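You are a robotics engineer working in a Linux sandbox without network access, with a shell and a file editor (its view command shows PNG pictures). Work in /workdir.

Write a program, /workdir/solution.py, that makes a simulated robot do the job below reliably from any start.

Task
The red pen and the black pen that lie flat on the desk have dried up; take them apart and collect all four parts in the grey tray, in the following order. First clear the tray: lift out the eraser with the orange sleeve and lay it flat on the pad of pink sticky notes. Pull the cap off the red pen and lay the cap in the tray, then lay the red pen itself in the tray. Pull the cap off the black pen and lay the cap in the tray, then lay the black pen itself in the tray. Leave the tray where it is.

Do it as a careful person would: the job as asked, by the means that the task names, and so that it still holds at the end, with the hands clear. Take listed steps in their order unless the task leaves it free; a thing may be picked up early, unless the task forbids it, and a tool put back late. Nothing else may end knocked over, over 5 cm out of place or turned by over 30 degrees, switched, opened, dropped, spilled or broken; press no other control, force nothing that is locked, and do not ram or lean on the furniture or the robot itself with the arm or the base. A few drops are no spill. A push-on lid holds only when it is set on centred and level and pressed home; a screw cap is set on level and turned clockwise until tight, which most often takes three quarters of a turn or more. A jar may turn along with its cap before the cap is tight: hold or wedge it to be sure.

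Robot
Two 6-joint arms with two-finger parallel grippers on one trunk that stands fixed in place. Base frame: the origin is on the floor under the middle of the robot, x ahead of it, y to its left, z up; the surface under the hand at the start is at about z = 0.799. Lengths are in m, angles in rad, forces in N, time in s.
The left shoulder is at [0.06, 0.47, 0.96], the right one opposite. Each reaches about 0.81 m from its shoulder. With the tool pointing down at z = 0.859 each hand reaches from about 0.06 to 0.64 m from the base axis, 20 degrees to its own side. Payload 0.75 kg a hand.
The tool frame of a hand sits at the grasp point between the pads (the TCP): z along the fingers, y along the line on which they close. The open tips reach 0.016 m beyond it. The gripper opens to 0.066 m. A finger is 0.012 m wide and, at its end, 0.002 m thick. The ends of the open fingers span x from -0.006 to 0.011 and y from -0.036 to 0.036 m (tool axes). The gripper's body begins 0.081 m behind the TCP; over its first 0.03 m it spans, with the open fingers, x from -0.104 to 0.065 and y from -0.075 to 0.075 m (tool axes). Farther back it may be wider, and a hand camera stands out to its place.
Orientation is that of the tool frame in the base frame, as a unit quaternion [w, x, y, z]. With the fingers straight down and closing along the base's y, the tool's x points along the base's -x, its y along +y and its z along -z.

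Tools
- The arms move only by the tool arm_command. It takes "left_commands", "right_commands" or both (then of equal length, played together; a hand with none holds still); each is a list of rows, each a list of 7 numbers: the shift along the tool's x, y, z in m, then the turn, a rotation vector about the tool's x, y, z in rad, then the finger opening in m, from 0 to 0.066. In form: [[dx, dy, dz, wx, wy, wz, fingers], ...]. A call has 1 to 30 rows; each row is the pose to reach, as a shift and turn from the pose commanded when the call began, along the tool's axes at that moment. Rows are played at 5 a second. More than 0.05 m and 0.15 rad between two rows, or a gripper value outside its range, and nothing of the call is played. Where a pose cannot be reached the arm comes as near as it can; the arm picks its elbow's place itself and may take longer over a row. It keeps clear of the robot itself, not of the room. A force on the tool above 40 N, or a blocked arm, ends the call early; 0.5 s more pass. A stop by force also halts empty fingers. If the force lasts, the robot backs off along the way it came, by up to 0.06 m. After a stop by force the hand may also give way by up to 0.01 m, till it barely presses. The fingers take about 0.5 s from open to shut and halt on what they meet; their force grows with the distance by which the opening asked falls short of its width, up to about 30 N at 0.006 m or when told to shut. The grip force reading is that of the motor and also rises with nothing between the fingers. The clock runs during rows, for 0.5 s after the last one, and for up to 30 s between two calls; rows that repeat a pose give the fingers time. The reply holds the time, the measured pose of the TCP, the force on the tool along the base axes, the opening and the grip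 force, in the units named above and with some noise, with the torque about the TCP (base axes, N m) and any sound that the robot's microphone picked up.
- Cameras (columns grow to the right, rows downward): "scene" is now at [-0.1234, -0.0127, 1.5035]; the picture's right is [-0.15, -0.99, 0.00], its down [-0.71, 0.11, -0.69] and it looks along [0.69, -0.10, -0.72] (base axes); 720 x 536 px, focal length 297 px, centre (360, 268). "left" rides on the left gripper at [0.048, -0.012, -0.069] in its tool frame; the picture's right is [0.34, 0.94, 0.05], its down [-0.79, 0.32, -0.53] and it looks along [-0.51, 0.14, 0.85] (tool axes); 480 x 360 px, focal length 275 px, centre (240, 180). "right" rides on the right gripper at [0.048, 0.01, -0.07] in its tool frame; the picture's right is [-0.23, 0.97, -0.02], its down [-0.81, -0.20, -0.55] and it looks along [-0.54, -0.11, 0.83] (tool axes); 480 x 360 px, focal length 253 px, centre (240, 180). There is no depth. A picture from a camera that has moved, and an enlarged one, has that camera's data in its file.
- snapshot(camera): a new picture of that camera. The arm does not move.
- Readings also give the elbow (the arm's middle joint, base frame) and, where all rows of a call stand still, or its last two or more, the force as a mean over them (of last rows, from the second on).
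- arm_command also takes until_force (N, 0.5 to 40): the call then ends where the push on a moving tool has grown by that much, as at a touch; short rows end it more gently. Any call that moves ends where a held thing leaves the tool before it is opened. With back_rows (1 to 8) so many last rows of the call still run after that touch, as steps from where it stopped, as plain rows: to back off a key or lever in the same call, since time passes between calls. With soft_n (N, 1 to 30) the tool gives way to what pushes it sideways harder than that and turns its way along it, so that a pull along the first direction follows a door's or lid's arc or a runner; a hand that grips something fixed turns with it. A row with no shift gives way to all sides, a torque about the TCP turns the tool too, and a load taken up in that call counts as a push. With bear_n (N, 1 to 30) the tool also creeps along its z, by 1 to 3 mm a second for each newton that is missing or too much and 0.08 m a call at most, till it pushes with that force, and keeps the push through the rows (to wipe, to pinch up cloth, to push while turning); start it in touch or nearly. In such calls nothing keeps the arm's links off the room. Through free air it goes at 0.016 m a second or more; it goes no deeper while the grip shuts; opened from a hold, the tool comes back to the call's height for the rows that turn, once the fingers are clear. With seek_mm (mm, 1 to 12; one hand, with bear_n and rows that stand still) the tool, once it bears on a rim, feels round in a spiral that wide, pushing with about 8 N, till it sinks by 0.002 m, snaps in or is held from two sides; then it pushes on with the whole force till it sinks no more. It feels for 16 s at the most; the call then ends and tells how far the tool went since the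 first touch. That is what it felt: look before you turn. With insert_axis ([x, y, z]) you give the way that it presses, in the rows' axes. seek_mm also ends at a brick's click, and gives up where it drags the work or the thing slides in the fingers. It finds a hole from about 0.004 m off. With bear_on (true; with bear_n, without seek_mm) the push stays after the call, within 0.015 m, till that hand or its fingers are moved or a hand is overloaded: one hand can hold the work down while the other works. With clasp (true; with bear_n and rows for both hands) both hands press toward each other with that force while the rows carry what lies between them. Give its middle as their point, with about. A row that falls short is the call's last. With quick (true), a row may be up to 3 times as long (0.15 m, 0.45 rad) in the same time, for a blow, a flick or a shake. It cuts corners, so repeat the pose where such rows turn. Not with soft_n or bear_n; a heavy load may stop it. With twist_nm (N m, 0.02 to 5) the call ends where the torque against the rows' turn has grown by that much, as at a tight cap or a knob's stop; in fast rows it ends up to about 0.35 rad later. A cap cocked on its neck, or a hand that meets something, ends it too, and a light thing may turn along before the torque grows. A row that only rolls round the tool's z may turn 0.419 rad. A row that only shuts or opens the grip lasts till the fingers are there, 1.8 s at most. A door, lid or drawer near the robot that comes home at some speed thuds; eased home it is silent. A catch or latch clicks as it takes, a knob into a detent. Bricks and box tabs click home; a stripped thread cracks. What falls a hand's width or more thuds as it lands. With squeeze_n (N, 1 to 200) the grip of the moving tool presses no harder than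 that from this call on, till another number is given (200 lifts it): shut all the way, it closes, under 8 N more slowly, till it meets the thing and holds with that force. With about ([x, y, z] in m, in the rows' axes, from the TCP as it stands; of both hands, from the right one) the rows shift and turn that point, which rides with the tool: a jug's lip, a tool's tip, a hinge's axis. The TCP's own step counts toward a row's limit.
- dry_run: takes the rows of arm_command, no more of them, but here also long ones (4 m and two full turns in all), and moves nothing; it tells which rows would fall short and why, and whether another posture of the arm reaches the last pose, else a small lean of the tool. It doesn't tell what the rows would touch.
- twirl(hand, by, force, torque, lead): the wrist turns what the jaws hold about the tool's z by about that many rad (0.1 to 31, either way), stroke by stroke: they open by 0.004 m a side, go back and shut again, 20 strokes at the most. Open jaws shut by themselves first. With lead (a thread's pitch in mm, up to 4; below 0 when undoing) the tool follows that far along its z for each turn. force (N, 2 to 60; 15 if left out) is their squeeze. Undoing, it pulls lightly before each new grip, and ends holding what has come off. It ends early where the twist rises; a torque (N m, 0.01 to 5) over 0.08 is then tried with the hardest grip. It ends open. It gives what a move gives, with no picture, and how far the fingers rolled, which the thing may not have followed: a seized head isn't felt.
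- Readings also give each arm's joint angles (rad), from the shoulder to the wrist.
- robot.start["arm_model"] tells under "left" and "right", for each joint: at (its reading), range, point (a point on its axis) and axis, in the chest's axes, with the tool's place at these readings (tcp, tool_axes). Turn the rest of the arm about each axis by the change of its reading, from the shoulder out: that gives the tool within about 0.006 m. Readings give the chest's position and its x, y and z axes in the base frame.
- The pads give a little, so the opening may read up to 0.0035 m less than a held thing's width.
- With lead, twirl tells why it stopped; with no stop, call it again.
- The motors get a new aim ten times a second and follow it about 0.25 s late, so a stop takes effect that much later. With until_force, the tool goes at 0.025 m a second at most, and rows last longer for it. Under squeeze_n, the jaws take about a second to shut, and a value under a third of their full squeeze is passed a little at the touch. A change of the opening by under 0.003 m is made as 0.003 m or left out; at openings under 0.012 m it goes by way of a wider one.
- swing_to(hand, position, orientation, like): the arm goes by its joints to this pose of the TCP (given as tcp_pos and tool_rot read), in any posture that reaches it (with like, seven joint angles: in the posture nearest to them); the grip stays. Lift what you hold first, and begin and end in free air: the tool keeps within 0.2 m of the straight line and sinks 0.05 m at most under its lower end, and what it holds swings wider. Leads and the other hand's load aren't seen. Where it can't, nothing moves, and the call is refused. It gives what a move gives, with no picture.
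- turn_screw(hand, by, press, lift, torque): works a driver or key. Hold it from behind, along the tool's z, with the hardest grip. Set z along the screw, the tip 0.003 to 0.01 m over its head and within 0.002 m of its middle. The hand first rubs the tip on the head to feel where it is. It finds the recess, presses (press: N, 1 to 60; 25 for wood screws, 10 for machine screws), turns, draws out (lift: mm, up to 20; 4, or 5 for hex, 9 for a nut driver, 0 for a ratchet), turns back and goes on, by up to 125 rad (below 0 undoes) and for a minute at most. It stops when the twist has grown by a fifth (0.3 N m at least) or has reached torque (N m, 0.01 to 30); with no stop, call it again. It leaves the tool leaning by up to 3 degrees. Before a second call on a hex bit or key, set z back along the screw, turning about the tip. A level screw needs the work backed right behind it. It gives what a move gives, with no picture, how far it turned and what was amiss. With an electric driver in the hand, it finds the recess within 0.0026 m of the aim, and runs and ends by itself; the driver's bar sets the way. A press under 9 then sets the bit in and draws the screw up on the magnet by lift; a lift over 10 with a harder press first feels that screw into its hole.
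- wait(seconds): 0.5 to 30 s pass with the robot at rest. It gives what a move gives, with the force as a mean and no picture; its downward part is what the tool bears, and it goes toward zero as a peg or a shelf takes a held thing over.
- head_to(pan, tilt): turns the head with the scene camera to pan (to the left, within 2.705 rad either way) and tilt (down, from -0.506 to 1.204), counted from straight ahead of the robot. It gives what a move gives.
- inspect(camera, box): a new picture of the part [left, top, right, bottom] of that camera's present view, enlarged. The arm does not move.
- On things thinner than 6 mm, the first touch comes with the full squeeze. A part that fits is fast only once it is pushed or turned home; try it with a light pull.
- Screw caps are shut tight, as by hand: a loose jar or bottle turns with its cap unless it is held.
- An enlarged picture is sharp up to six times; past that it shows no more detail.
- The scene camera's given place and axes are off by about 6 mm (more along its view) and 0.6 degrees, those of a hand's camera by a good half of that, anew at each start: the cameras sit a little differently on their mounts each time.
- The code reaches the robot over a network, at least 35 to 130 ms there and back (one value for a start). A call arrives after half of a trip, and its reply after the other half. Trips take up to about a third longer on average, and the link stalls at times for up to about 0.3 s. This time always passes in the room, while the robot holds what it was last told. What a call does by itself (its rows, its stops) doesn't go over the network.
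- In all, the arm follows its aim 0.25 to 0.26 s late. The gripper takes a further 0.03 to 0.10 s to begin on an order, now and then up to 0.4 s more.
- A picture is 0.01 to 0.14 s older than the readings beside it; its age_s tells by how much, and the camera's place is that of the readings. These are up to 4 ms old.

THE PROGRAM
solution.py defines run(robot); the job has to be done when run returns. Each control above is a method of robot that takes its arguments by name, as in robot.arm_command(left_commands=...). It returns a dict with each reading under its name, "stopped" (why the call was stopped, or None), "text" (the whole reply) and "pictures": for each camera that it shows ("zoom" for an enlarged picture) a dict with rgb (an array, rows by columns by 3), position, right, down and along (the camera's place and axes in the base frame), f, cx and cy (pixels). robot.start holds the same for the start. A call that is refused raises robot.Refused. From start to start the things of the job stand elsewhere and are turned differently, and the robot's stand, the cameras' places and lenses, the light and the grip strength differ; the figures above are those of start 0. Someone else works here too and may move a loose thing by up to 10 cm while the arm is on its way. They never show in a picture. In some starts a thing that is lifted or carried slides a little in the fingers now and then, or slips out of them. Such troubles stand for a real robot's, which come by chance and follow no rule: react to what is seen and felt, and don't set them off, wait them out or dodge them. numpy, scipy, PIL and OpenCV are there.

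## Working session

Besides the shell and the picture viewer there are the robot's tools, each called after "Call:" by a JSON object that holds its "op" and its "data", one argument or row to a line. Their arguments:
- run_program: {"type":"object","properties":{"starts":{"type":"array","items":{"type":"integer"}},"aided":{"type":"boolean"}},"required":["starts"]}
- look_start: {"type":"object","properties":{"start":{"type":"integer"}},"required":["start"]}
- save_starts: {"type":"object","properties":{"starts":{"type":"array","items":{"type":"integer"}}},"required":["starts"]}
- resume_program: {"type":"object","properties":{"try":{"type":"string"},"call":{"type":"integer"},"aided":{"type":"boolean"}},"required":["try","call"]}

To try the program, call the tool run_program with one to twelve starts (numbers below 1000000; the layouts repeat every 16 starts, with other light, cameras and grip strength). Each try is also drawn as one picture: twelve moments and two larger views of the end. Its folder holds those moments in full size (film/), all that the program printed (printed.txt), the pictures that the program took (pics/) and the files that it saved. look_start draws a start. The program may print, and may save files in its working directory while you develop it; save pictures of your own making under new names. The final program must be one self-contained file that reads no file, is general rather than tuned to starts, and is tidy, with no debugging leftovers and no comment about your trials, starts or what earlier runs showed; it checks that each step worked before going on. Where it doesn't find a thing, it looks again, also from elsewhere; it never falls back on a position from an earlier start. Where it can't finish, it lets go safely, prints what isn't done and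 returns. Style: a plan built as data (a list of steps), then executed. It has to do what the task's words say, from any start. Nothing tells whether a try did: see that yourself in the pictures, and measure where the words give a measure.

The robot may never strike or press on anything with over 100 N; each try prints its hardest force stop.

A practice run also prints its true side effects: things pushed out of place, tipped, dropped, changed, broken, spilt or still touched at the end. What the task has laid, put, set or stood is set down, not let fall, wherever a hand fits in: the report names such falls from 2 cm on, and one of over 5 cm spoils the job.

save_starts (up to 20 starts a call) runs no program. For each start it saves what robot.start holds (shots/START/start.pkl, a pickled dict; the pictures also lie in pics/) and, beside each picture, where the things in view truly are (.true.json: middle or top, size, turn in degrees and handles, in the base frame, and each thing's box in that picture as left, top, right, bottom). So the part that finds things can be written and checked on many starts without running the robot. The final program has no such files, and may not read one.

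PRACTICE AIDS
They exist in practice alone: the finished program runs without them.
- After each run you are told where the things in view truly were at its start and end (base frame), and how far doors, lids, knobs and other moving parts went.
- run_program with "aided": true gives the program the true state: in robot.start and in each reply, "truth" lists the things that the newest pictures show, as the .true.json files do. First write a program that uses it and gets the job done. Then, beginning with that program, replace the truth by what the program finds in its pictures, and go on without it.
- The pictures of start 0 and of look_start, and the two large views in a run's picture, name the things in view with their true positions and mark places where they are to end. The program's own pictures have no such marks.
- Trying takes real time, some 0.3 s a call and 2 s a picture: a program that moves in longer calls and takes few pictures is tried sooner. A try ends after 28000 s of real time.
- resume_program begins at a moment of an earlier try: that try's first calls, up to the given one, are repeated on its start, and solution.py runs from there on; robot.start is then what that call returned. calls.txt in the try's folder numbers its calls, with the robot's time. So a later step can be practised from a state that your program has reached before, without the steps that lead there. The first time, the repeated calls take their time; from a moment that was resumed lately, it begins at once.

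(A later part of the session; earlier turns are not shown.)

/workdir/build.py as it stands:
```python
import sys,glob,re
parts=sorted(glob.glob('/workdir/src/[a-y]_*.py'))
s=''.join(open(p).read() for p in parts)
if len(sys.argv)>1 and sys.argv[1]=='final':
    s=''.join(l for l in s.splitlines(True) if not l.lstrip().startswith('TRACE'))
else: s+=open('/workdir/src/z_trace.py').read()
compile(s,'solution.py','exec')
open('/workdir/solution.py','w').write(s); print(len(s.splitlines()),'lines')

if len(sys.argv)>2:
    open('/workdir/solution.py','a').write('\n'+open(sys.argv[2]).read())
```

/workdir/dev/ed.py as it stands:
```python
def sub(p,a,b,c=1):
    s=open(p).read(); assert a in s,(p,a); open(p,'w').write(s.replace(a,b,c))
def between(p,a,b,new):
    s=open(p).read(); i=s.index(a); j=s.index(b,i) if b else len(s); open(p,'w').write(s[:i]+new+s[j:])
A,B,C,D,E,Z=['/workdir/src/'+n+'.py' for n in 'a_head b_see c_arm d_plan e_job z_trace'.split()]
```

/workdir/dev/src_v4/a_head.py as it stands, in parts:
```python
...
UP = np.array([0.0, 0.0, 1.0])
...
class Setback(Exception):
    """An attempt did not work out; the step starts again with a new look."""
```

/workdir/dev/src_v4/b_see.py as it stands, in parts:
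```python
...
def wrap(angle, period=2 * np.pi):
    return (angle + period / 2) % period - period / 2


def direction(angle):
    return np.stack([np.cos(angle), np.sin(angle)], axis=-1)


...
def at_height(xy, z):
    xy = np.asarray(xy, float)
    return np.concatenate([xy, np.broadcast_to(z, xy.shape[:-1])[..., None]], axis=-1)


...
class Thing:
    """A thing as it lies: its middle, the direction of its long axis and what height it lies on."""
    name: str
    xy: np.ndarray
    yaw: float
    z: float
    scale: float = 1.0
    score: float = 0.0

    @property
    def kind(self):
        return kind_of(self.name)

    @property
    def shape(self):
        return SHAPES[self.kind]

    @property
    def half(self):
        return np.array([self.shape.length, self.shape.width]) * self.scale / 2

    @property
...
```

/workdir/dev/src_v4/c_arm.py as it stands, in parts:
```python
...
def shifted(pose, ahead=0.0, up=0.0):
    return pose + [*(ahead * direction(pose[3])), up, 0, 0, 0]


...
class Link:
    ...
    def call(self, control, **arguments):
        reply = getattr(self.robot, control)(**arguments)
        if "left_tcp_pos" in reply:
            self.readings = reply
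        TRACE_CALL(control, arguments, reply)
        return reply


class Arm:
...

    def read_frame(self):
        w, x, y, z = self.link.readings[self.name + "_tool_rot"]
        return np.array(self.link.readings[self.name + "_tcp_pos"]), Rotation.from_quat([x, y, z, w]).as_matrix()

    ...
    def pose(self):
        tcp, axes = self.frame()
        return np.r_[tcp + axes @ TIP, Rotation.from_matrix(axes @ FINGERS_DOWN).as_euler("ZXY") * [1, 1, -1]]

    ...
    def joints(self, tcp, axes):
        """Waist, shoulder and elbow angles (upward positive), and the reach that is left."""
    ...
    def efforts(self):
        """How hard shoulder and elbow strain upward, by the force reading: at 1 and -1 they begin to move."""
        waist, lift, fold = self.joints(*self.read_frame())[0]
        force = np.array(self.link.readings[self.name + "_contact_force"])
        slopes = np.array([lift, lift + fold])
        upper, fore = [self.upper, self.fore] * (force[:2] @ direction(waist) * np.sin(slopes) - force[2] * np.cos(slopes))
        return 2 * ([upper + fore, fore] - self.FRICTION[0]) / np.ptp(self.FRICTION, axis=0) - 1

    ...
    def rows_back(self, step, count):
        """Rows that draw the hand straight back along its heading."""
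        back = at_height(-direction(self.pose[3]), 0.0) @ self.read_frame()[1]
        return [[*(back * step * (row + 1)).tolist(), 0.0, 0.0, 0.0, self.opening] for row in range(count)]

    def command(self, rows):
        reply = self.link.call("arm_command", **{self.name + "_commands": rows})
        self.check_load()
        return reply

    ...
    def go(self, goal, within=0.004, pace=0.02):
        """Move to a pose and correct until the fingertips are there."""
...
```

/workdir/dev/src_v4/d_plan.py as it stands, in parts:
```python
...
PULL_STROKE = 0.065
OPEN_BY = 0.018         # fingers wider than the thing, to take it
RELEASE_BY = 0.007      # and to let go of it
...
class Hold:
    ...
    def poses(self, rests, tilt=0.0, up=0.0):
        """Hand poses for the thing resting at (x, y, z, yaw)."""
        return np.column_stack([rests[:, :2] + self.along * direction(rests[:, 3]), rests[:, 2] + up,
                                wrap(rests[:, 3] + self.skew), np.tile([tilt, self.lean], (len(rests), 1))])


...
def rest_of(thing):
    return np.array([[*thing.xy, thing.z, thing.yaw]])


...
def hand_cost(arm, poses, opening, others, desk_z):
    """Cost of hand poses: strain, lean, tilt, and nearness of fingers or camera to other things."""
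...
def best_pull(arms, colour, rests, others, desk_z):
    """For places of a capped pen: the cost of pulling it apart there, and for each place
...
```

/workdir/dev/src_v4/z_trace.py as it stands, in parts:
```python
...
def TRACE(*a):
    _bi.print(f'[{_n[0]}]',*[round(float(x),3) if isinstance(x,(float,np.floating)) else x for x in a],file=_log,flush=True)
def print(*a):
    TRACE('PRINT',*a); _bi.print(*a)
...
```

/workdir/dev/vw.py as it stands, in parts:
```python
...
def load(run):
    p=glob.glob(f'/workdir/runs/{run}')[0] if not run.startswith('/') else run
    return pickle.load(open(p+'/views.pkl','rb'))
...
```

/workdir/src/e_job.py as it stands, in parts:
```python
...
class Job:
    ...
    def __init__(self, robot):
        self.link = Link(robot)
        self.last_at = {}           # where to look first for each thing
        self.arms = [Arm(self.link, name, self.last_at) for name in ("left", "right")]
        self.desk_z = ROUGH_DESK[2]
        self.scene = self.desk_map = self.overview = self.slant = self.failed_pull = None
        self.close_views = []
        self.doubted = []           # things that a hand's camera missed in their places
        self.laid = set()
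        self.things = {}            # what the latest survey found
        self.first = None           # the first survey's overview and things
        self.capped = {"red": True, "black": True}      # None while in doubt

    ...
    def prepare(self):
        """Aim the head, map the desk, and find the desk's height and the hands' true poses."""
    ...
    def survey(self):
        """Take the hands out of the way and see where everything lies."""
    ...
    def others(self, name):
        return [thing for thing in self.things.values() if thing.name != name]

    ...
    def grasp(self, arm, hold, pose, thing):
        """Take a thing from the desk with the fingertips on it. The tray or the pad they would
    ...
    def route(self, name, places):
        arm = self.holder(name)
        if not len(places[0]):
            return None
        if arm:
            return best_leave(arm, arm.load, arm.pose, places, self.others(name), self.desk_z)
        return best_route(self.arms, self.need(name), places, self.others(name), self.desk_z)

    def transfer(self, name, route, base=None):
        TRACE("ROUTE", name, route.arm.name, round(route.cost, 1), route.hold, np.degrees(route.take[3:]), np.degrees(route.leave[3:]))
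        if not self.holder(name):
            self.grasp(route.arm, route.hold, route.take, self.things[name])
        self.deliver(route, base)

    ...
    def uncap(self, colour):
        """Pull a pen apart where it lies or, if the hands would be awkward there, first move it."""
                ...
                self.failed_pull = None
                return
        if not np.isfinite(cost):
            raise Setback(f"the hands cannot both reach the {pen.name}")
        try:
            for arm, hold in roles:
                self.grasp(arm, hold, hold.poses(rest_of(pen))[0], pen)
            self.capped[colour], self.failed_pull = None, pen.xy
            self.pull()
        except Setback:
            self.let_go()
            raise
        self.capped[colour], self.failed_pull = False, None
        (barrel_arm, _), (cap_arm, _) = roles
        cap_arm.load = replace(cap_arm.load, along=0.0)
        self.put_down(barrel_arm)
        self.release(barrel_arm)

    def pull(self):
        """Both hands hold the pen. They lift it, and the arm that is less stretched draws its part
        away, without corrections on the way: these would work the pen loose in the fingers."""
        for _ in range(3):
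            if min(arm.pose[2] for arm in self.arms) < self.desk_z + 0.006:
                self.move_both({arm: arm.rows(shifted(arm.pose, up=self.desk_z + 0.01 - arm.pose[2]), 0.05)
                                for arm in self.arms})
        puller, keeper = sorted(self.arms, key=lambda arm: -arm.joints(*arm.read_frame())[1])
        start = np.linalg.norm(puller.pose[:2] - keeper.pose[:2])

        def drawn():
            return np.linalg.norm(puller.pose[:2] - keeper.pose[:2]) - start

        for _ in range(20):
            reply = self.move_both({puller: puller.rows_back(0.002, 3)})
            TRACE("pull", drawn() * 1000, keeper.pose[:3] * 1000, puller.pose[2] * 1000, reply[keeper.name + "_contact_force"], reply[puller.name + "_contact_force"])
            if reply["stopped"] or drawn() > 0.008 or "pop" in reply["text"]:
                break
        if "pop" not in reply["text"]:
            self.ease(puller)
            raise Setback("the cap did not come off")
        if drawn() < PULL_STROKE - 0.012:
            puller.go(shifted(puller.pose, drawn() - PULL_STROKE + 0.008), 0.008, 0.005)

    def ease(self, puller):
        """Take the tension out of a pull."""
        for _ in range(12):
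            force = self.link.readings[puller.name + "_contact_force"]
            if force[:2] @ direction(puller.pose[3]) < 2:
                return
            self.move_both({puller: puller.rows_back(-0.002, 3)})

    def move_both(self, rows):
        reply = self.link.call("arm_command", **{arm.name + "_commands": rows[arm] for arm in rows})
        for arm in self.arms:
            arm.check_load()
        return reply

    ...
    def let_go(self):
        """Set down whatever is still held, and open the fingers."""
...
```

View /workdir/pics/v.png

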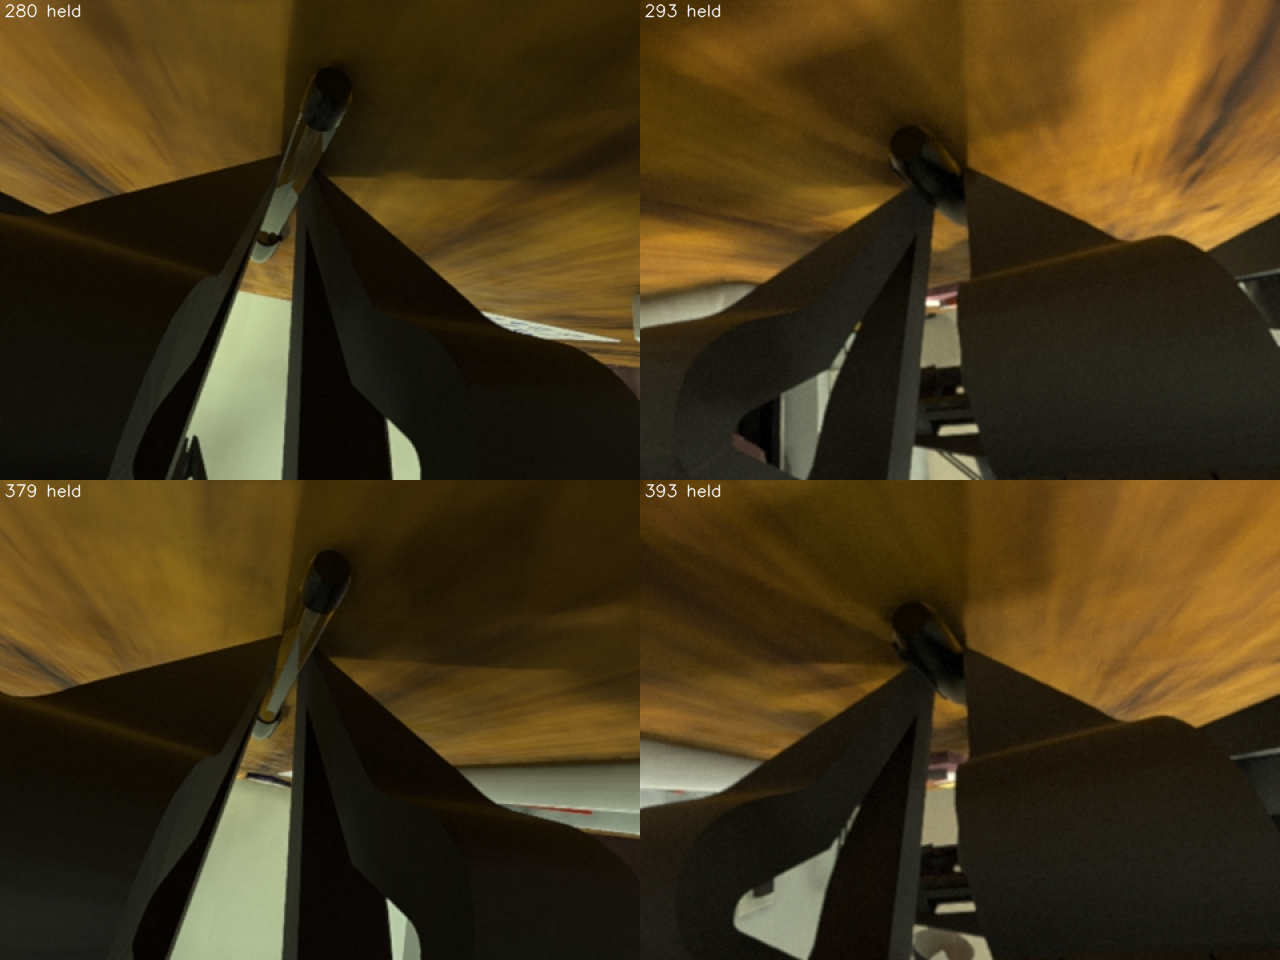

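```bash
cd /workdir && cat > dev/x6.py <<'EOF'
TRIALS=[('plain',10,0,0,0),('brace',10,0.35,10,0.004),('brace',10,0.5,14,0.0),('brace',200,0.4,12,0.004)]
def tension(job,o):
    A=[];b=[]; d=direction(job.arms[0].pose[3])
    for a,s in zip(job.arms,(1,-1)):
        r=a.pose[:3]-a.shoulder
        A.append([s*np.cross(r,np.r_[d,0])[2],s*np.cross(r,np.r_[-d[1],d[0],0])[2]])
        b.append((np.cross(a.read_frame()[0]-a.shoulder,o[a.name+'_contact_force'])+o[a.name+'_wrist_torque'])[2])
    return np.array(b)/np.array(A)[:,0]
def along(arm,way,count=3):
    step=way@arm.read_frame()[1]/count
    return [[*(step*(r+1)).tolist(),0.,0.,0.,arm.opening] for r in range(count)]
def trial(job,mode,tilt,push,drag):
    L,R=job.arms
    for _ in range(3):
        if min(arm.pose[2] for arm in job.arms) < job.desk_z + 0.006:
            job.move_both({arm: arm.rows(shifted(arm.pose, up=job.desk_z + 0.01 - arm.pose[2]), 0.05) for arm in job.arms})
    side=direction(L.pose[3]+np.pi/2); side*=-np.sign(side[0])
    def down(a): return UP*np.clip(0.0005*(job.link.readings[a.name+'_contact_force'][2]-push),-0.004,0.002)
    if mode=='brace':
        job.move_both({a:a.rows(np.r_[a.pose[:4],-tilt*np.sign(side@direction(a.pose[3]+np.pi/2)),a.pose[5]],0.01) for a in job.arms})
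        TRACE('X tilted',[(a.pose[:3]*1000-[0,0,job.desk_z*1000],np.degrees(a.pose[3:])) for a in job.arms])
        for _ in range(14):
            o=job.move_both({a:along(a,down(a)) for a in job.arms})
            TRACE('X down',[(a.pose[:3]*1000-[0,0,job.desk_z*1000],o[a.name+'_contact_force']) for a in job.arms])
            if min(o[a.name+'_contact_force'][2] for a in job.arms)>push-2: break
    puller, keeper = sorted(job.arms, key=lambda arm: -arm.joints(*arm.read_frame())[1])
    s=np.linalg.norm(L.pose[:2]-R.pose[:2])
    for _ in range(20):
        rows={a:along(a,at_height(-0.005*direction(a.pose[3])*(a is puller)+drag*side,0.0)+down(a)*(mode=='brace')) for a in job.arms}
        o=job.link.call('arm_command',**{a.name+'_commands':rows[a] for a in rows})
        ap=np.linalg.norm(L.pose[:2]-R.pose[:2])-s; pop='pop' in o['text']
        TRACE('X',round(ap*1000,1),tension(job,o),[(a.pose[:3]*1000-[0,0,job.desk_z*1000],o[a.name+'_contact_force'],round(a.width*1000,1),o[a.name+'_gripper_force']) for a in job.arms])
        if pop or ap>0.012 or o['stopped']: break
    TRACE('X',mode,pop,o['stopped'])
    if not pop: job.ease(puller)
    job.move_both({a:a.rows(np.r_[a.pose[:2],job.desk_z+0.012,a.pose[3],0,a.pose[5]],0.01) for a in job.arms})
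    return pop
def _run(robot):
    job=Job(robot); job.prepare(); colour='black'
    for mode,sq,*par in TRIALS:
        job.survey(); pen=job.things.get(colour+' pen')
        yaw=np.pi/2*np.sign(pen.yaw)
        if np.linalg.norm(pen.xy-[0.42,-0.01])>0.04 or abs(wrap(pen.yaw-yaw))>0.25:
            job.transfer(pen.name,job.route(pen.name,(np.array([[0.42,-0.01,job.desk_z,yaw]]),np.zeros(1))))
            job.survey(); pen=job.things.get(colour+' pen')
        (cost,),(roles,)=best_pull(job.arms,colour,rest_of(pen),job.others(pen.name),job.desk_z)
        job.doubted=[pen]; ok=False
        try:
            for (arm,hold) in roles:
                job.link.call('arm_command',squeeze_n=sq,**{arm.name+'_commands':[[0]*6+[arm.opening]]})
                job.grasp(arm,hold,hold.poses(rest_of(pen))[0],pen)
            TRACE('X ----',mode,sq,par)
            ok=trial(job,mode,*par)
        except Setback as e: TRACE('X',e)
        job.let_go()
        if ok: break
EOF
grep "spot" runs/028_start115/trace.txt | head -14 | cut -c1-120; python3 build.py exp dev/x6.py
```

```text
[14]    spot tray (array([589.1,  -5.6]), 79, 1.01, 0.95)
[15]    spot tray (array([588.7,  -5.6]), -101, 1.01, 1.0)
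[15]    spot pad (array([492.6, 165.6]), 2, 1.09, 0.99)
[16]    spot pad (array([492.4, 165.3]), 2, 1.06, 1.0)
[16]    spot eraser (array([584.9,  -5.5]), -11, 0.99, 0.99)
[16]    spot eraser (array([585.8,  -5.6]), -11, 1.04, 1.0)
[16]    spot red pen (array([447.6, -71.9]), -87, 1.02, 0.66)
[17]    spot red pen (array([448.5, -71.9]), -87, 1.02, 0.92)
[17]    spot black pen (array([378. , -56.8]), -100, 0.98, 0.71)
[18]    spot black pen (array([378.6, -54.8]), -101, 0.97, 0.83)
[20]    spot tray (array([588.6,  -5.6]), 79, 1.01, 1.0)
[21]    spot pad (array([492.2, 165.3]), 2, 1.07, 1.0)
[21]    spot eraser (array([585.9,  -5.4]), -11, 1.05, 1.0)
[22]    spot red pen (array([448.6, -71.6]), -87, 1.02, 0.92)
1456 lines
```

```bash
cd /workdir && sed -i 's/0.42,-0.01/0.385,-0.02/g' dev/x6.py && python3 build.py exp dev/x6.py
```

```text
1456 lines
```

Call:
{"op": "run_program", "data": {
  "starts": [115],
  "aided": true
}}

```text
start 115: the program crashed; ended at 201 s after 181 calls; force stops 0; side effects: pen black is still touched; pen black/cap is still touched; desk is still touched; picture: runs/029_start115/film.png
truly, at the start (base frame, m): eraser middle [0.586, 0.0, 0.811], turned -11.0 degrees; pink sticky notes middle [0.489, 0.169, 0.807], turned -178.0 degrees; red pen middle [0.446, -0.062, 0.807], turned 2.0 degrees; grey stamp tray middle [0.586, 0.0, 0.812], turned -11.0 degrees; grey stamp tray top [0.586, 0.0, 0.805], turned -11.0 degrees; black pen middle [0.377, -0.047, 0.807], turned -11.0 degrees; black pen cap middle [0.367, -0.098, 0.808], turned -11.0 degrees; red pen cap middle [0.449, -0.113, 0.808], turned 2.0 degrees; stamped sheet middle [0.578, -0.315, 0.802], its own corners [[0.483, -0.206, 0.804], [0.473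, -0.419, 0.802], [0.677, -0.427, 0.805], [0.683, -0.212, 0.802]], 100% lying open; blank white sheet middle [0.567, 0.358, 0.802], its own corners [[0.489, 0.46, 0.804], [0.498, 0.25, 0.805], [0.645, 0.256, 0.802], [0.636, 0.466, 0.802]], 100% lying open
truly, at the end (base frame, m): eraser middle [0.586, 0.0, 0.811], turned -11.0 degrees; pink sticky notes middle [0.489, 0.169, 0.807], turned -178.0 degrees; red pen middle [0.446, -0.062, 0.807], turned 2.0 degrees; grey stamp tray middle [0.586, 0.0, 0.812], turned -11.0 degrees; grey stamp tray top [0.586, 0.0, 0.805], turned -11.0 degrees; black pen middle [0.332, -0.032, 0.808], turned 16.0 degrees; black pen cap middle [0.332, -0.084, 0.81], turned 18.0 degrees; red pen cap middle [0.449, -0.113, 0.808], turned 2.0 degrees; stamped sheet middle [0.578, -0.315, 0.802], its own corners [[0.483, -0.206, 0.804], [0.473, -0.419, 0.802], [0.677, -0.427, 0.805], [0.683, -0.212, 0.802]], 100% lying open; blank white sheet middle [0.567, 0.358, 0.802], its own corners [[0.489, 0.46, 0.804], [0.498, 0.25, 0.805], [0.645, 0.256, 0.802], [0.636, 0.466, 0.802]], 100% lying open
truly, parts that move: violet ink pad lid turns from 0 (shut) to 178 (open) degrees: -0 at the start, -0 to -0 on the way, -0 at the end; red ink pad lid turns from 0 (shut) to 178 (open) degrees: -0 at the start, -0 to -0 on the way, -0 at the end
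Traceback (most recent call last):
  File "solution.py", line 1455, in run
    try: _run(robot)
         ~~~~^^^^^^^
  File "solution.py", line 1510, in _run
    ok=trial(job,mode,*par)
  File "solution.py", line 1493, in trial
    job.move_both({a:a.rows(np.r_[a.pose[:2],job.desk_z+0.012,a.pose[3],0,a.pose[5]],0.01) for a in job.arms})
    ~~~~~~~~~~~~~^^^^^^^^^^^^^^^^^^^^^^^^^^^^^^^^^^^^^^^^^^^^^^^^^^^^^^^^^^^^^^^^^^^^^^^^^^^^^^^^^^^^^^^^^^^^^
  File "solution.py", line 1361, in move_both
    reply = self.link.call("arm_command", **{arm.name + "_commands": rows[arm] for arm in rows})
  File "solution.py", line 508, in call
    reply = getattr(self.robot, control)(**arguments)
Refused: give rows for one hand, or as many for the one as for the other
```

```bash
cd /workdir && grep "\] X" runs/029_start115/trace.txt | sed 's/array//g; s/  */ /g' | cut -c1-200
```

```text
[51] X ---- plain 10 [0, 0, 0]
[53] X 0.9 [-0. -0.6] [(([384.1, -22.4, 9. ]), [-1.3, 1.0, -8.0], 6.6, 16.9), (([ 370.9, -100.2, 9.6]), [9.9, 11.6, -9.8], 14.7, 0.4)]
[54] X 1.3 [3. 4.4] [(([381.1, -25. , 10.4]), [-1.4, -2.2, -7.0], 6.6, 17.5), (([ 367.4, -103.3, 11.7]), [6.5, 11.9, -10.4], 12.6, 10.2)]
[55] X 1.1 [5.3 8.3] [(([380. , -27.1, 11.6]), [-1.6, -4.6, -7.5], 6.6, 17.0), (([ 366.1, -105.1, 13.3]), [9.3, 18.1, -10.1], 12.6, 11.0)]
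[56] X 1.3 [ 6.9 11.4] [(([378.3, -29.1, 12.9]), [-1.7, -6.4, -6.9], 6.6, 17.2), (([ 364.4, -107.3, 14.9]), [8.9, 19.9, -8.7], 12.6, 10.7)]
[57] X 2.8 [ 9.1 13.1] [(([377. , -30.6, 14.1]), [-1.5, -9.3, -7.0], 7.0, 17.0), (([ 363.3, -110.3, 16.6]), [8.6, 20.7, -8.5], 12.6, 10.8)]
[58] X 7.6 [ 8.8 14.7] [(([376.6, -31. , 14.2]), [-1.0, -9.7, -6.5], 6.6, 17.2), (([ 362.7, -115.6, 16.8]), [8.9, 22.1, -9.2], 12.9, 11.3)]
[59] X 13.9 [ 7.2 12.6] [(([376.5, -31. , 14.2]), [-0.8, -8.4, -6.5], 7.0, 17.3), (([ 361.5, -121.8, 17.1]), [8.9, 19.3, -8.6], 12.6, 9.7)]
[59] X plain False None
[146] X ---- brace 10 [0.35, 10, 0.004]
[149] X tilted [(([384.7, 22.2, 10.3]), ([-90.4, 20. , 35.8])), (([382.3, -63.9, 10.6]), ([ 89.4, -19.9, 36.1]))]
[150] X down [(([386.6, 22.5, 10.8]), [8.4, -5.2, -5.8]), (([384. , -64.1, 11.4]), [8.8, 2.9, -4.7])]
[151] X down [(([388.4, 22.6, 11.7]), [7.8, -1.5, -2.5]), (([386. , -64.5, 12.4]), [5.1, -1.7, -0.7])]
[152] X down [(([390.2, 22.1, 12.6]), [4.8, 2.3, 1.2]), (([387.4, -64.6, 12.7]), [-0.6, -7.5, 2.8])]
[153] X down [(([391.7, 22.2, 13. ]), [2.7, 6.1, 3.4]), (([388.4, -64.8, 13.1]), [-1.0, -10.9, 7.6])]
[154] X down [(([391.9, 22.2, 11.4]), [2.5, 7.6, 5.2]), (([389.2, -64.9, 11.6]), [-1.0, -8.5, 5.1])]
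[155] X down [(([392.1, 22.2, 9.2]), [3.5, 4.8, 4.2]), (([389.4, -64.9, 9.7]), [-1.0, -8.1, 6.0])]
[156] X down [(([392.2, 22.2, 6.7]), [0.3, 7.6, 6.2]), (([389.2, -65. , 7.1]), [1.4, -6.7, 3.8])]
[157] X down [(([392.5, 22.4, 4.2]), [0.9, 7.7, 4.6]), (([389.8, -65. , 4.6]), [0.9, -5.9, 4.4])]
[158] X down [(([392.5, 22.4, 1.2]), [1.5, 5.7, 4.4]), (([389.8, -65.2, 1.5]), [-0.8, -6.2, 5.1])]
[159] X down [(([393.3, 22.2, 0.7]), [0.1, 9.2, 7.3]), (([390.3, -65.1, 1.1]), [-1.7, -8.0, 6.8])]
[160] X down [(([393.8, 22.2, 0.6]), [-1.0, 9.5, 9.1]), (([390.8, -65. , 0.8]), [-3.8, -9.6, 9.3])]
[161] X -0.0 [-11.7 -6.1] [(([393.8, 21.8, 0.6]), [6.5, 4.0, 4.9], 6.6, 18.2), (([390.4, -65.3, 0.6]), [9.8, 6.7, 0.7], 10.9, 10.1)]
[162] X -0.0 [-11. -6.6] [(([391.3, 20. , 0.8]), [10.0, -1.5, 2.3], 6.6, 18.0), (([386.9, -67. , 0.5]), [12.3, 9.4, 0.4], 10.5, 9.6)]
[163] X 0.1 [-6.7 -3.4] [(([387.2, 17.6, 0.4]), [8.8, -4.6, 2.7], 6.6, 18.0), (([382.7, -69.6, 0.4]), [11.9, 12.1, 3.2], 10.5, 10.4)]
[164] X 0.6 [-7.9 -2.6] [(([383.7, 15.6, 0.5]), [7.8, -2.1, 5.8], 6.6, 17.9), (([379. , -72. , 0.2]), [12.1, 13.4, 4.8], 10.5, 9.7)]
[165] X 0.9 [-4.3 0.6] [(([378.8, 13.1, 0.3]), [8.4, -7.2, 3.9], 6.6, 18.4), (([373.8, -74.9, 0.2]), [12.0, 16.7, 5.2], 10.5, 10.7)]
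[166] X 1.1 [-1.4 2.2] [(([374.2, 11.2, -0. ]), [8.9, -11.9, 6.2], 6.6, 17.8), (([369. , -76.9, 0.2]), [11.0, 17.6, 4.4], 10.5, 10.0)]
[167] X 1.0 [-2.1 1.5] [(([372.4, 10.5, 0.3]), [10.7, -14.2, 3.1], 6.6, 17.5), (([367.7, -77.6, 0.1]), [11.7, 17.2, 6.2], 10.5, 10.0)]
[168] X 1.6 [-2.6 3.1] [(([366.7, 8.6, 0.1]), [9.2, -11.5, 8.4], 6.6, 17.9), (([362.2, -80. , -0.1]), [11.8, 19.4, 5.8], 10.9, 9.8)]
[169] X 2.4 [2.8 7. ] [(([360.9, 6.5, 0.4]), [8.2, -15.8, 7.5], 6.6, 17.5), (([357. , -82.9, 0.1]), [11.2, 23.1, 4.5], 10.9, 10.3)]
[170] X 2.3 [1.9 6.8] [(([360.6, 6.4, 0.3]), [10.5, -18.8, 5.4], 6.6, 17.7), (([356.7, -83. , 0.2]), [10.7, 22.3, 4.5], 10.5, 9.9)]
[171] X 3.3 [4.3 5.5] [(([355.7, 4.7, -0. ]), [6.1, -14.8, 6.3], 6.6, 18.1), (([352.9, -85.8, 0.2]), [9.0, 18.6, 7.4], 11.2, 0.7)]
[172] X 5.1 [2.7 9.5] [(([352.6, 3.4, -0.2]), [7.3, -14.4, 11.2], 6.6, 17.8), (([348.8, -88.8, -0.1]), [10.3, 24.0, 2.9], 10.9, 10.3)]
[173] X 5.2 [ 2.9 11.2] [(([352.3, 3.3, -0.2]), [9.9, -18.9, 7.4], 6.6, 18.1), (([348.5, -89. , -0.1]), [8.5, 22.8, 2.7], 10.5, 9.3)]
[174] X 5.9 [ 4. 13.7] [(([347.8, 1.6, -0.3]), [8.4, -17.8, 6.2], 6.6, 17.9), (([344.7, -91.5, 0. ]), [9.5, 28.3, 5.5], 10.9, 10.4)]
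[175] X 6.3 [ 6.2 14.7] [(([346.4, 0.9, -0.1]), [7.1, -18.2, 6.8], 6.6, 17.9), (([342.9, -92.5, 0.2]), [9.8, 29.2, 7.0], 10.9, 10.2)]
[176] X 7.0 [ 8.4 12.9] [(([345.1, 0.4, -0.4]), [6.5, -20.0, 5.8], 6.6, 17.6), (([341.8, -93.7, -0.1]), [9.8, 27.4, 8.1], 10.9, 10.0)]
[177] X 10.4 [ 6.6 16.8] [(([341.6, -0.6, -0.3]), [9.2, -22.1, 8.3], 6.6, 17.6), (([337.3, -98.1, 0.2]), [8.2, 29.7, 6.2], 10.9, 10.4)]
[178] X 13.5 [ 6.4 17. ] [(([337.6, -0.8, -0.1]), [9.8, -22.6, 6.1], 6.6, 17.7), (([ 334.3, -101.4, 0.2]), [9.0, 30.7, 8.2], 10.9, 10.1)]
[178] X brace False None
```

```bash
cd /workdir && PYTHONPATH=dev python3 - <<'EOF'
from ed import *
sub(E,'''        reply = self.link.call("arm_command", **{arm.name + "_commands": rows[arm] for arm in rows})
''','''        count = max(map(len, rows.values()))
        reply = self.link.call("arm_command", **{
            arm.name + "_commands": (own + own[-1:] * count)[:count] for arm, own in rows.items()})
''')
s=open('dev/x6.py').read().split('\n',1)[1]
open('dev/x6.py','w').write("TRIALS=[('brace',200,0.5,12,0.0),('brace',200,0.4,12,0.004)]\n"+s)
EOF
python3 build.py exp dev/x6.py
```

```text
1458 lines
```

Call:
{"op": "run_program", "data": {
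  "starts": [115],
  "aided": true
}}

```text
start 115: the program ran to its end; ended at 95 s after 83 calls; force stops 0; side effects: the hand isn't clear of pen black; picture: runs/030_start115/film.png
truly, at the start (base frame, m): eraser middle [0.586, 0.0, 0.811], turned -11.0 degrees; pink sticky notes middle [0.489, 0.169, 0.807], turned -178.0 degrees; red pen middle [0.446, -0.062, 0.807], turned 2.0 degrees; grey stamp tray middle [0.586, 0.0, 0.812], turned -11.0 degrees; grey stamp tray top [0.586, 0.0, 0.805], turned -11.0 degrees; black pen middle [0.377, -0.047, 0.807], turned -11.0 degrees; black pen cap middle [0.367, -0.098, 0.808], turned -11.0 degrees; red pen cap middle [0.449, -0.113, 0.808], turned 2.0 degrees; stamped sheet middle [0.578, -0.315, 0.802], its own corners [[0.483, -0.206, 0.804], [0.473, -0.419, 0.802], [0.677, -0.427, 0.805], [0.683, -0.212, 0.802]], 100% lying open; blank white sheet middle [0.567, 0.358, 0.802], its own corners [[0.489, 0.46, 0.804], [0.498, 0.25, 0.805], [0.645, 0.256, 0.802], [0.636, 0.466, 0.802]], 100% lying open
truly, at the end (base frame, m): eraser middle [0.586, 0.0, 0.811], turned -11.0 degrees; pink sticky notes middle [0.489, 0.169, 0.807], turned -178.0 degrees; red pen middle [0.446, -0.062, 0.807], turned 2.0 degrees; grey stamp tray middle [0.586, 0.0, 0.812], turned -11.0 degrees; black pen middle [0.381, -0.057, 0.805], turned -9.0 degrees; black pen cap middle [0.373, -0.15, 0.807], turned -10.0 degrees; red pen cap middle [0.449, -0.113, 0.808], turned 2.0 degrees; stamped sheet middle [0.578, -0.315, 0.802], its own corners [[0.483, -0.206, 0.804], [0.473, -0.419, 0.802], [0.677, -0.427, 0.805], [0.683, -0.212, 0.802]], 100% lying open; violet ink pad lid middle [0.475, -0.528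, 0.813], turned to -0.0 degrees (shut 0.0, open 178.0); violet ink pad middle [0.475, -0.529, 0.806], turned -55.0 degrees; cream stamp middle [0.618, -0.469, 0.82], turned 117.0 degrees; blank white sheet middle [0.567, 0.358, 0.802], its own corners [[0.489, 0.46, 0.804], [0.498, 0.25, 0.805], [0.645, 0.256, 0.802], [0.636, 0.466, 0.802]], 100% lying open
truly, parts that move: violet ink pad lid turns from 0 (shut) to 178 (open) degrees: -0 at the start, -0 to -0 on the way, -0 at the end; red ink pad lid turns from 0 (shut) to 178 (open) degrees: -0 at the start, -0 to -0 on the way, -0 at the end
```

```bash
cd /workdir && grep "\] X" runs/030_start115/trace.txt | grep -v "X down" | sed 's/array//g; s/  */ /g' | cut -c1-200
```

```text
[51] X ---- brace 200 [0.5, 12, 0.0]
[53] X tilted [(([391.7, -14.3, 8.2]), ([-100.2, 23.1, 35.8])), (([ 372. , -102.6, 8.5]), ([ 79.9, -19.2, 35.4]))]
[64] X -0.0 [-7.1 -1.3] [(([397.4, -16.5, 1.1]), [-0.4, 10.5, 10.5], 6.6, 21.5), (([ 376. , -105.4, 0.3]), [0.6, 0.3, 3.5], 12.3, 22.2)]
[65] X 0.1 [-7.2 -0.6] [(([397.2, -16.8, 1.1]), [0.3, 9.3, 10.7], 6.6, 22.0), (([ 376.2, -106. , 0.3]), [1.5, 2.0, 4.3], 12.3, 21.9)]
[66] X 0.1 [-6.2 1.4] [(([396.9, -17.2, 1.1]), [-0.1, 8.7, 9.2], 6.6, 21.7), (([ 376.1, -106.3, 0.3]), [0.3, 2.4, 3.3], 12.3, 22.6)]
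[67] X -0.2 [-5.6 2.2] [(([396.8, -18. , 1.1]), [-1.6, 10.2, 12.0], 6.6, 21.8), (([ 375.6, -106.8, 0.2]), [3.1, 5.9, 6.1], 12.3, 22.3)]
[68] X -0.3 [-4.8 6.1] [(([396.3, -18.5, 1.1]), [-2.5, 10.3, 10.6], 6.6, 21.9), (([ 375.4, -107.3, 0.5]), [6.7, 13.3, 4.2], 12.3, 21.3)]
[69] X -0.5 [-3.5 9. ] [(([394.8, -19.9, 1.1]), [-0.2, 5.4, 9.9], 6.6, 22.3), (([ 374.8, -108.6, 0.3]), [8.8, 18.1, 5.6], 12.3, 22.3)]
[70] X -0.4 [-4.1 8.9] [(([394.6, -20. , 1.1]), [-0.4, 6.2, 8.6], 6.6, 21.9), (([ 374.7, -108.8, 0.3]), [7.6, 16.5, 5.1], 12.3, 22.2)]
[71] X -0.5 [-0.4 12.9] [(([393.4, -21.4, 1.1]), [-4.9, 7.8, 10.6], 6.6, 22.0), (([ 374.1, -110.3, 0.2]), [5.9, 18.2, 4.4], 12.3, 22.0)]
[72] X -0.5 [ 3.3 16.6] [(([391.7, -22.9, 1.1]), [-6.8, 6.1, 10.4], 6.6, 22.1), (([ 372.9, -111.8, 0.2]), [5.8, 20.9, 4.1], 12.3, 22.8)]
[73] X -0.6 [ 0.7 19.1] [(([390.4, -24.4, 0.9]), [-4.9, 6.6, 11.0], 6.6, 21.6), (([ 372.3, -113.5, 0.2]), [6.8, 23.7, 9.1], 12.3, 22.2)]
[74] X -0.4 [ 1.4 18.3] [(([389.3, -25.9, 1. ]), [-5.5, 6.3, 11.4], 6.6, 22.2), (([ 371.4, -115.1, 0.3]), [7.9, 24.6, 7.7], 12.3, 22.0)]
[75] X -0.7 [ 4.4 24.5] [(([387.1, -27.9, 1.1]), [-3.3, -1.2, 8.7], 6.6, 22.2), (([ 369.9, -117. , 0.5]), [6.7, 28.3, 7.2], 12.3, 22.0)]
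[76] X -0.4 [ 6.4 26.9] [(([385.1, -30.2, 1. ]), [-5.6, -0.2, 9.7], 6.6, 22.3), (([ 368.4, -119.6, 0.4]), [6.3, 29.6, 8.0], 12.3, 22.2)]
[77] X -0.6 [ 8.1 31. ] [(([383.5, -32.4, 1.2]), [-4.4, -4.1, 8.2], 7.0, 21.7), (([ 367.3, -121.9, 0.5]), [7.6, 33.7, 8.7], 12.3, 21.3)]
[78] X -0.3 [ 9.5 31.6] [(([382.6, -33.9, 1.1]), [-4.0, -6.9, 8.8], 7.0, 22.4), (([ 366.9, -123.7, 0.3]), [7.5, 34.9, 8.1], 12.3, 22.4)]
[79] X 0.1 [10.5 33.7] [(([381.7, -34.9, 1.1]), [-5.2, -6.5, 10.0], 7.0, 22.0), (([ 366. , -125.1, 0.2]), [7.4, 36.2, 8.4], 12.3, 22.0)]
[80] X 10.2 [ 7.3 25.7] [(([383.4, -34.1, 0.8]), [-5.3, -2.0, 10.2], 6.6, 21.4), (([ 366.3, -134.2, 0.1]), [1.4, 22.7, 16.5], 12.3, 21.8)]
[80] X brace True None
```

```bash
cd /workdir && grep -v "spot" runs/030_start115/trace.txt | awk -F'[][]' '$2>=51 && $2<=64 || $2>=80' | sed 's/array//g; s/  */ /g' | cut -c1-400; grep -n "rows_back\|move_both" src/*.py
```

```text
[51] X ---- brace 200 [0.5, 12, 0.0]
[53] NOTE arm_command None ['right hand out of reach, approached as far as the arm can: row 6 (row 6: joint 6 at its end (1 is at the shoulder); short by 0.011 m and 0.07 rad)']
[53] X tilted [(([391.7, -14.3, 8.2]), ([-100.2, 23.1, 35.8])), (([ 372. , -102.6, 8.5]), ([ 79.9, -19.2, 35.4]))]
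[54] X down [(([392. , -14.4, 8.2]), [12.5, -6.9, -5.2]), (([ 371.5, -103. , 7.9]), [7.7, 3.6, -6.6])]
[55] X down [(([392.4, -14.8, 9. ]), [7.8, -2.0, -2.6]), (([ 371.3, -103.7, 7.4]), [-0.1, -2.0, -1.0])]
[56] X down [(([393.6, -15.2, 9.5]), [6.6, 0.3, 0.4]), (([ 372.7, -104. , 7.9]), [-3.7, -7.3, 4.4])]
[57] X down [(([395.2, -15.1, 10. ]), [4.1, 4.4, 3.4]), (([ 374.1, -103.9, 8.4]), [-6.4, -13.5, 9.7])]
[58] X down [(([395.9, -15.6, 9.1]), [4.6, 4.5, 4.8]), (([ 374.7, -104.5, 7.5]), [-7.2, -13.3, 6.7])]
[59] X down [(([395.7, -15.9, 5.6]), [3.1, 6.3, 5.8]), (([ 374.4, -104.9, 4. ]), [-7.4, -13.5, 8.2])]
[60] X down [(([395.6, -15.8, 2.8]), [0.6, 8.1, 5.8]), (([ 374.7, -104.9, 1.3]), [-6.3, -13.2, 6.8])]
[61] X down [(([395.7, -16.6, 1.2]), [2.1, 7.0, 7.2]), (([ 374.5, -105.3, 0.3]), [-7.7, -17.5, 8.1])]
[62] X down [(([397.2, -16.3, 1.1]), [2.5, 8.5, 10.0]), (([ 375.4, -105.2, 0.2]), [-11.5, -20.1, 12.8])]
[63] X down [(([397.1, -16.3, 1. ]), [-3.6, 14.8, 10.7]), (([ 375.5, -105.2, 0.2]), [-11.2, -18.4, 12.3])]
[64] X -0.0 [-7.1 -1.3] [(([397.4, -16.5, 1.1]), [-0.4, 10.5, 10.5], 6.6, 21.5), (([ 376. , -105.4, 0.3]), [0.6, 0.3, 3.5], 12.3, 22.2)]
[80] NOTE arm_command None ['heard: pop']
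[80] X 10.2 [ 7.3 25.7] [(([383.4, -34.1, 0.8]), [-5.3, -2.0, 10.2], 6.6, 21.4), (([ 366.3, -134.2, 0.1]), [1.4, 22.7, 16.5], 12.3, 21.8)]
[80] X brace True None
src/c_arm.py:136:    def rows_back(self, step, count):
src/e_job.py:428:                self.move_both({arm: arm.rows(shifted(arm.pose, up=self.desk_z + 0.01 - arm.pose[2]), 0.05)
src/e_job.py:437:            reply = self.move_both({puller: puller.rows_back(0.002, 3)})
src/e_job.py:453:            self.move_both({puller: puller.rows_back(-0.002, 3)})
src/e_job.py:455:    def move_both(self, rows):
```

```bash
cd /workdir && python3 - <<'EOF'
import pickle,numpy as np
np.set_printoptions(precision=2,suppress=True,linewidth=200)
log=pickle.load(open('runs/030_start115/log.pkl','rb'))
m=log[0][2]['arm_model']['right']; print(np.array(m['range']).T)
for n in (50,52,53,58,63,70,79): print(n,np.array(log[n][2]['left_joint angles']),np.array(log[n][2]['right_joint angles']))
log=pickle.load(open('runs/029_start115/log.pkl','rb'))
for n in (145,149): print(n,np.array(log[n][2]['left_joint angles']),np.array(log[n][2]['right_joint angles']))
EOF
```

```text
[[-3.05 -1.82  0.    0.03 -3.05 -1.83 -3.05]
 [ 3.05  1.22  0.    3.11  3.05  2.2   3.05]]
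50 [ 0.81  0.74  0.    1.38  0.78  0.76 -1.47] [ 0.73  0.45  0.    1.97  1.14  0.39 -1.59]
52 [ 0.81  0.73  0.    1.38  0.77  0.77 -1.45] [ 0.73  0.43  0.    1.97  1.07  0.4  -1.53]
53 [ 0.89  0.61  0.    1.67  1.04  0.29 -1.94] [ 0.85  0.39  0.    2.1   2.38  0.07 -2.96]
58 [ 0.88  0.62  0.    1.68  1.2   0.27 -2.11] [ 0.85  0.39  0.    2.1   2.51  0.09 -3.08]
63 [ 0.88  0.64  0.    1.68  1.3   0.26 -2.21] [ 0.84  0.41  0.    2.1   2.5   0.1  -3.07]
70 [ 0.89  0.64  0.    1.68  1.34  0.26 -2.25] [ 0.81  0.41  0.    2.14  2.45  0.2  -3.07]
79 [ 0.92  0.65  0.    1.67  1.44  0.26 -2.33] [ 0.76  0.38  0.    2.22  2.37  0.31 -3.05]
145 [ 0.79  0.62  0.    1.64  0.89  0.57 -1.5 ] [ 0.74  0.56  0.    1.76  0.95  0.55 -1.53]
149 [ 0.88  0.52  0.    1.83  1.08  0.19 -1.83] [ 0.84  0.46  0.    1.95  1.46  0.17 -2.18]
```

```bash
cd /workdir && PYTHONPATH=dev python3 - <<'EOF'
from ed import *
between(C,'    def rows_back(self','    def command(self','''    def rows_back(self, way, push=None):
        """Rows that draw the hand straight back along its heading, and that bring the upward
        force on it nearer to a push, if one is given."""
        up = 0.0 if push is None else np.clip(0.0005 * (self.force[2] - push), -0.004, 0.002)
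        shift = at_height(-way * direction(self.pose[3]), up) @ self.read_frame()[1]
        return [[*(shift * row / 3).tolist(), 0.0, 0.0, 0.0, self.opening] for row in (1, 2, 3)]

''')
sub(C,'''    def read_frame(self):''','''    @property
    def force(self):
        return np.array(self.link.readings[self.name + "_contact_force"])

    def read_frame(self):''')
sub(C,'''        force = np.array(self.link.readings[self.name + "_contact_force"])
        slopes = np.array([lift, lift + fold])
''','''        force, slopes = self.force, np.array([lift, lift + fold])
''')
sub(D,'''OPEN_BY =''','''BRACE_TILT = 0.45       # of hands that rest one fingertip on the desk while they pull
BRACE_PUSH = 12.0       # and the force that they read then, the joints' friction included
OPEN_BY =''')
between(E,'    def pull(self):','    def move_both(self','''    def pull(self, pen):
        """Both hands hold the pen. They lift it and draw it apart, without corrections on the way:
        these would work it loose in the fingers. In free air, the more stretched arm keeps still."""
        def apart():
            return np.linalg.norm(puller.pose[:2] - keeper.pose[:2])

        self.level()
        puller, keeper = sorted(self.arms, key=lambda arm: -arm.joints(*arm.read_frame())[1])
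        pullers, push = [puller], None
        if pen.name in self.tight:
            pullers, push = self.arms, BRACE_PUSH
            self.brace(pen)
        start = apart()
        for _ in range(20):
            reply = self.move_both({arm: arm.rows_back(0.006 / len(pullers), push) for arm in pullers})
            TRACE("pull", (apart() - start) * 1000, keeper.pose[:3] * 1000, puller.pose[2] * 1000, keeper.force, puller.force)
            if "pop" in reply["text"]:
                self.level()
                if apart() < start + PULL_STROKE - 0.012:
                    puller.go(shifted(puller.pose, apart() - start - PULL_STROKE + 0.008), 0.008, 0.005)
                return
            if reply["stopped"] or apart() > start + 0.008:
                break
        self.tight.add(pen.name)
        self.ease(pullers)
        self.level()
        raise Setback("the cap did not come off")

    def brace(self, pen):
        """Both hands roll about the pen and bear on the desk with the lower fingertip. The desk's
        push adds to the grip, so that the fingers slide later."""
        def rolled(arm, way):
            pose = arm.pose
            return np.r_[pose[:4], way * BRACE_TILT * np.cos(pose[3] - pen.yaw), pose[5]]

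        def cost(way):
            return sum(hand_cost(arm, np.linspace(arm.pose, rolled(arm, way), 4), arm.width,
                                 self.others(pen.name), self.desk_z)[1:].max() for arm in self.arms)

        way = min((-1, 1), key=cost)
        TRACE("brace", cost(-1), cost(1), way)
        self.move_both({arm: arm.rows(rolled(arm, way), 0.01) for arm in self.arms})
        for _ in range(14):
            if min(arm.force[2] for arm in self.arms) < BRACE_PUSH - 2:
                self.move_both({arm: arm.rows_back(0.0, BRACE_PUSH) for arm in self.arms})
        TRACE("braced", [(a.pose[:3] * 1000, np.degrees(a.pose[3:]), a.force) for a in self.arms])

    def level(self):
        """Bring both hands upright and just clear of the desk."""
        for _ in range(4):
            if any(arm.pose[2] < self.desk_z + 0.006 or abs(arm.pose[4]) > 0.1 for arm in self.arms):
                self.move_both({arm: arm.rows(np.r_[arm.pose[:2], self.desk_z + 0.01, arm.pose[3], 0, arm.pose[5]], 0.05)
                                for arm in self.arms})
                TRACE("level", [(a.pose[:3] * 1000, np.degrees(a.pose[3:]), a.force) for a in self.arms])

    def ease(self, pullers):
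        """Take the tension out of a pull."""
        for _ in range(12):
            taut = [arm for arm in pullers if arm.force[:2] @ direction(arm.pose[3]) > 2]
            if taut:
                self.move_both({arm: arm.rows_back(-0.006 / len(pullers)) for arm in taut})

''')
sub(E,'self.pull()','self.pull(pen)')
sub(E,'''        self.laid = set()
''','''        self.laid = set()
        self.tight = set()          # pens on which a pull has failed
''')
EOF
cat > dev/x7.py <<'EOF'
def _run(robot):
    job=Job(robot); job.prepare(); job.tight={'red pen','black pen'}
    for colour,sqs in (('black',(13,16,200)),('red',(9,11,13,200))):
      for sq in sqs:
        for arm in job.arms: job.link.call('arm_command',squeeze_n=sq,**{arm.name+'_commands':[[0]*6+[arm.opening]]})
        TRACE('X ----',colour,sq)
        job.survey(); job.failed_pull=None
        try: job.uncap(colour)
        except Setback as e: TRACE('X',e)
        if job.capped[colour] is False:
            job.let_go(); break
EOF
python3 build.py exp dev/x7.py
```

```text
1496 lines
```

Call:
{"op": "run_program", "data": {
  "starts": [115],
  "aided": true
}}

```text
start 115: the program ran to its end; ended at 554 s after 482 calls; force stops 8, the hardest at 40 N; side effects: the hand isn't clear of pen red/cap; picture: runs/031_start115/film.png
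truly, at the start (base frame, m): eraser middle [0.586, 0.0, 0.811], turned -11.0 degrees; pink sticky notes middle [0.489, 0.169, 0.807], turned -178.0 degrees; red pen middle [0.446, -0.062, 0.807], turned 2.0 degrees; grey stamp tray middle [0.586, 0.0, 0.812], turned -11.0 degrees; grey stamp tray top [0.586, 0.0, 0.805], turned -11.0 degrees; black pen middle [0.377, -0.047, 0.807], turned -11.0 degrees; black pen cap middle [0.367, -0.098, 0.808], turned -11.0 degrees; red pen cap middle [0.449, -0.113, 0.808], turned 2.0 degrees; stamped sheet middle [0.578, -0.315, 0.802], its own corners [[0.483, -0.206, 0.804], [0.473, -0.419, 0.802], [0.677, -0.427, 0.805], [0.683, -0.212, 0.802]], 100% lying open; blank white sheet middle [0.567, 0.358, 0.802], its own corners [[0.489, 0.46, 0.804], [0.498, 0.25, 0.805], [0.645, 0.256, 0.802], [0.636, 0.466, 0.802]], 100% lying open
truly, at the end (base frame, m): pink sticky notes middle [0.489, 0.169, 0.807], turned -178.0 degrees; red pen middle [0.441, -0.064, 0.806], turned 4.0 degrees; grey stamp tray middle [0.586, 0.0, 0.812], turned -11.0 degrees; black pen middle [0.375, -0.047, 0.806], turned -9.0 degrees; red pen cap middle [0.445, -0.116, 0.808], turned 4.0 degrees; black pen cap middle [0.368, -0.099, 0.807], turned -9.0 degrees; stamped sheet middle [0.578, -0.315, 0.802], its own corners [[0.483, -0.206, 0.804], [0.473, -0.419, 0.802], [0.677, -0.427, 0.805], [0.683, -0.212, 0.802]], 100% lying open; blank white sheet middle [0.567, 0.358, 0.802], its own corners [[0.489, 0.46, 0.804], [0.498, 0.25, 0.805], [0.645, 0.256, 0.802], [0.636, 0.466, 0.802]], 100% lying open; violet ink pad lid middle [0.475, -0.528, 0.813], turned to -0.0 degrees (shut 0.0, open 178.0); violet ink pad middle [0.475, -0.529, 0.806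], turned -55.0 degrees
truly, parts that move: violet ink pad lid turns from 0 (shut) to 178 (open) degrees: -0 at the start, -0 to -0 on the way, -0 at the end; red ink pad lid turns from 0 (shut) to 178 (open) degrees: -0 at the start, -0 to -0 on the way, -0 at the end
```

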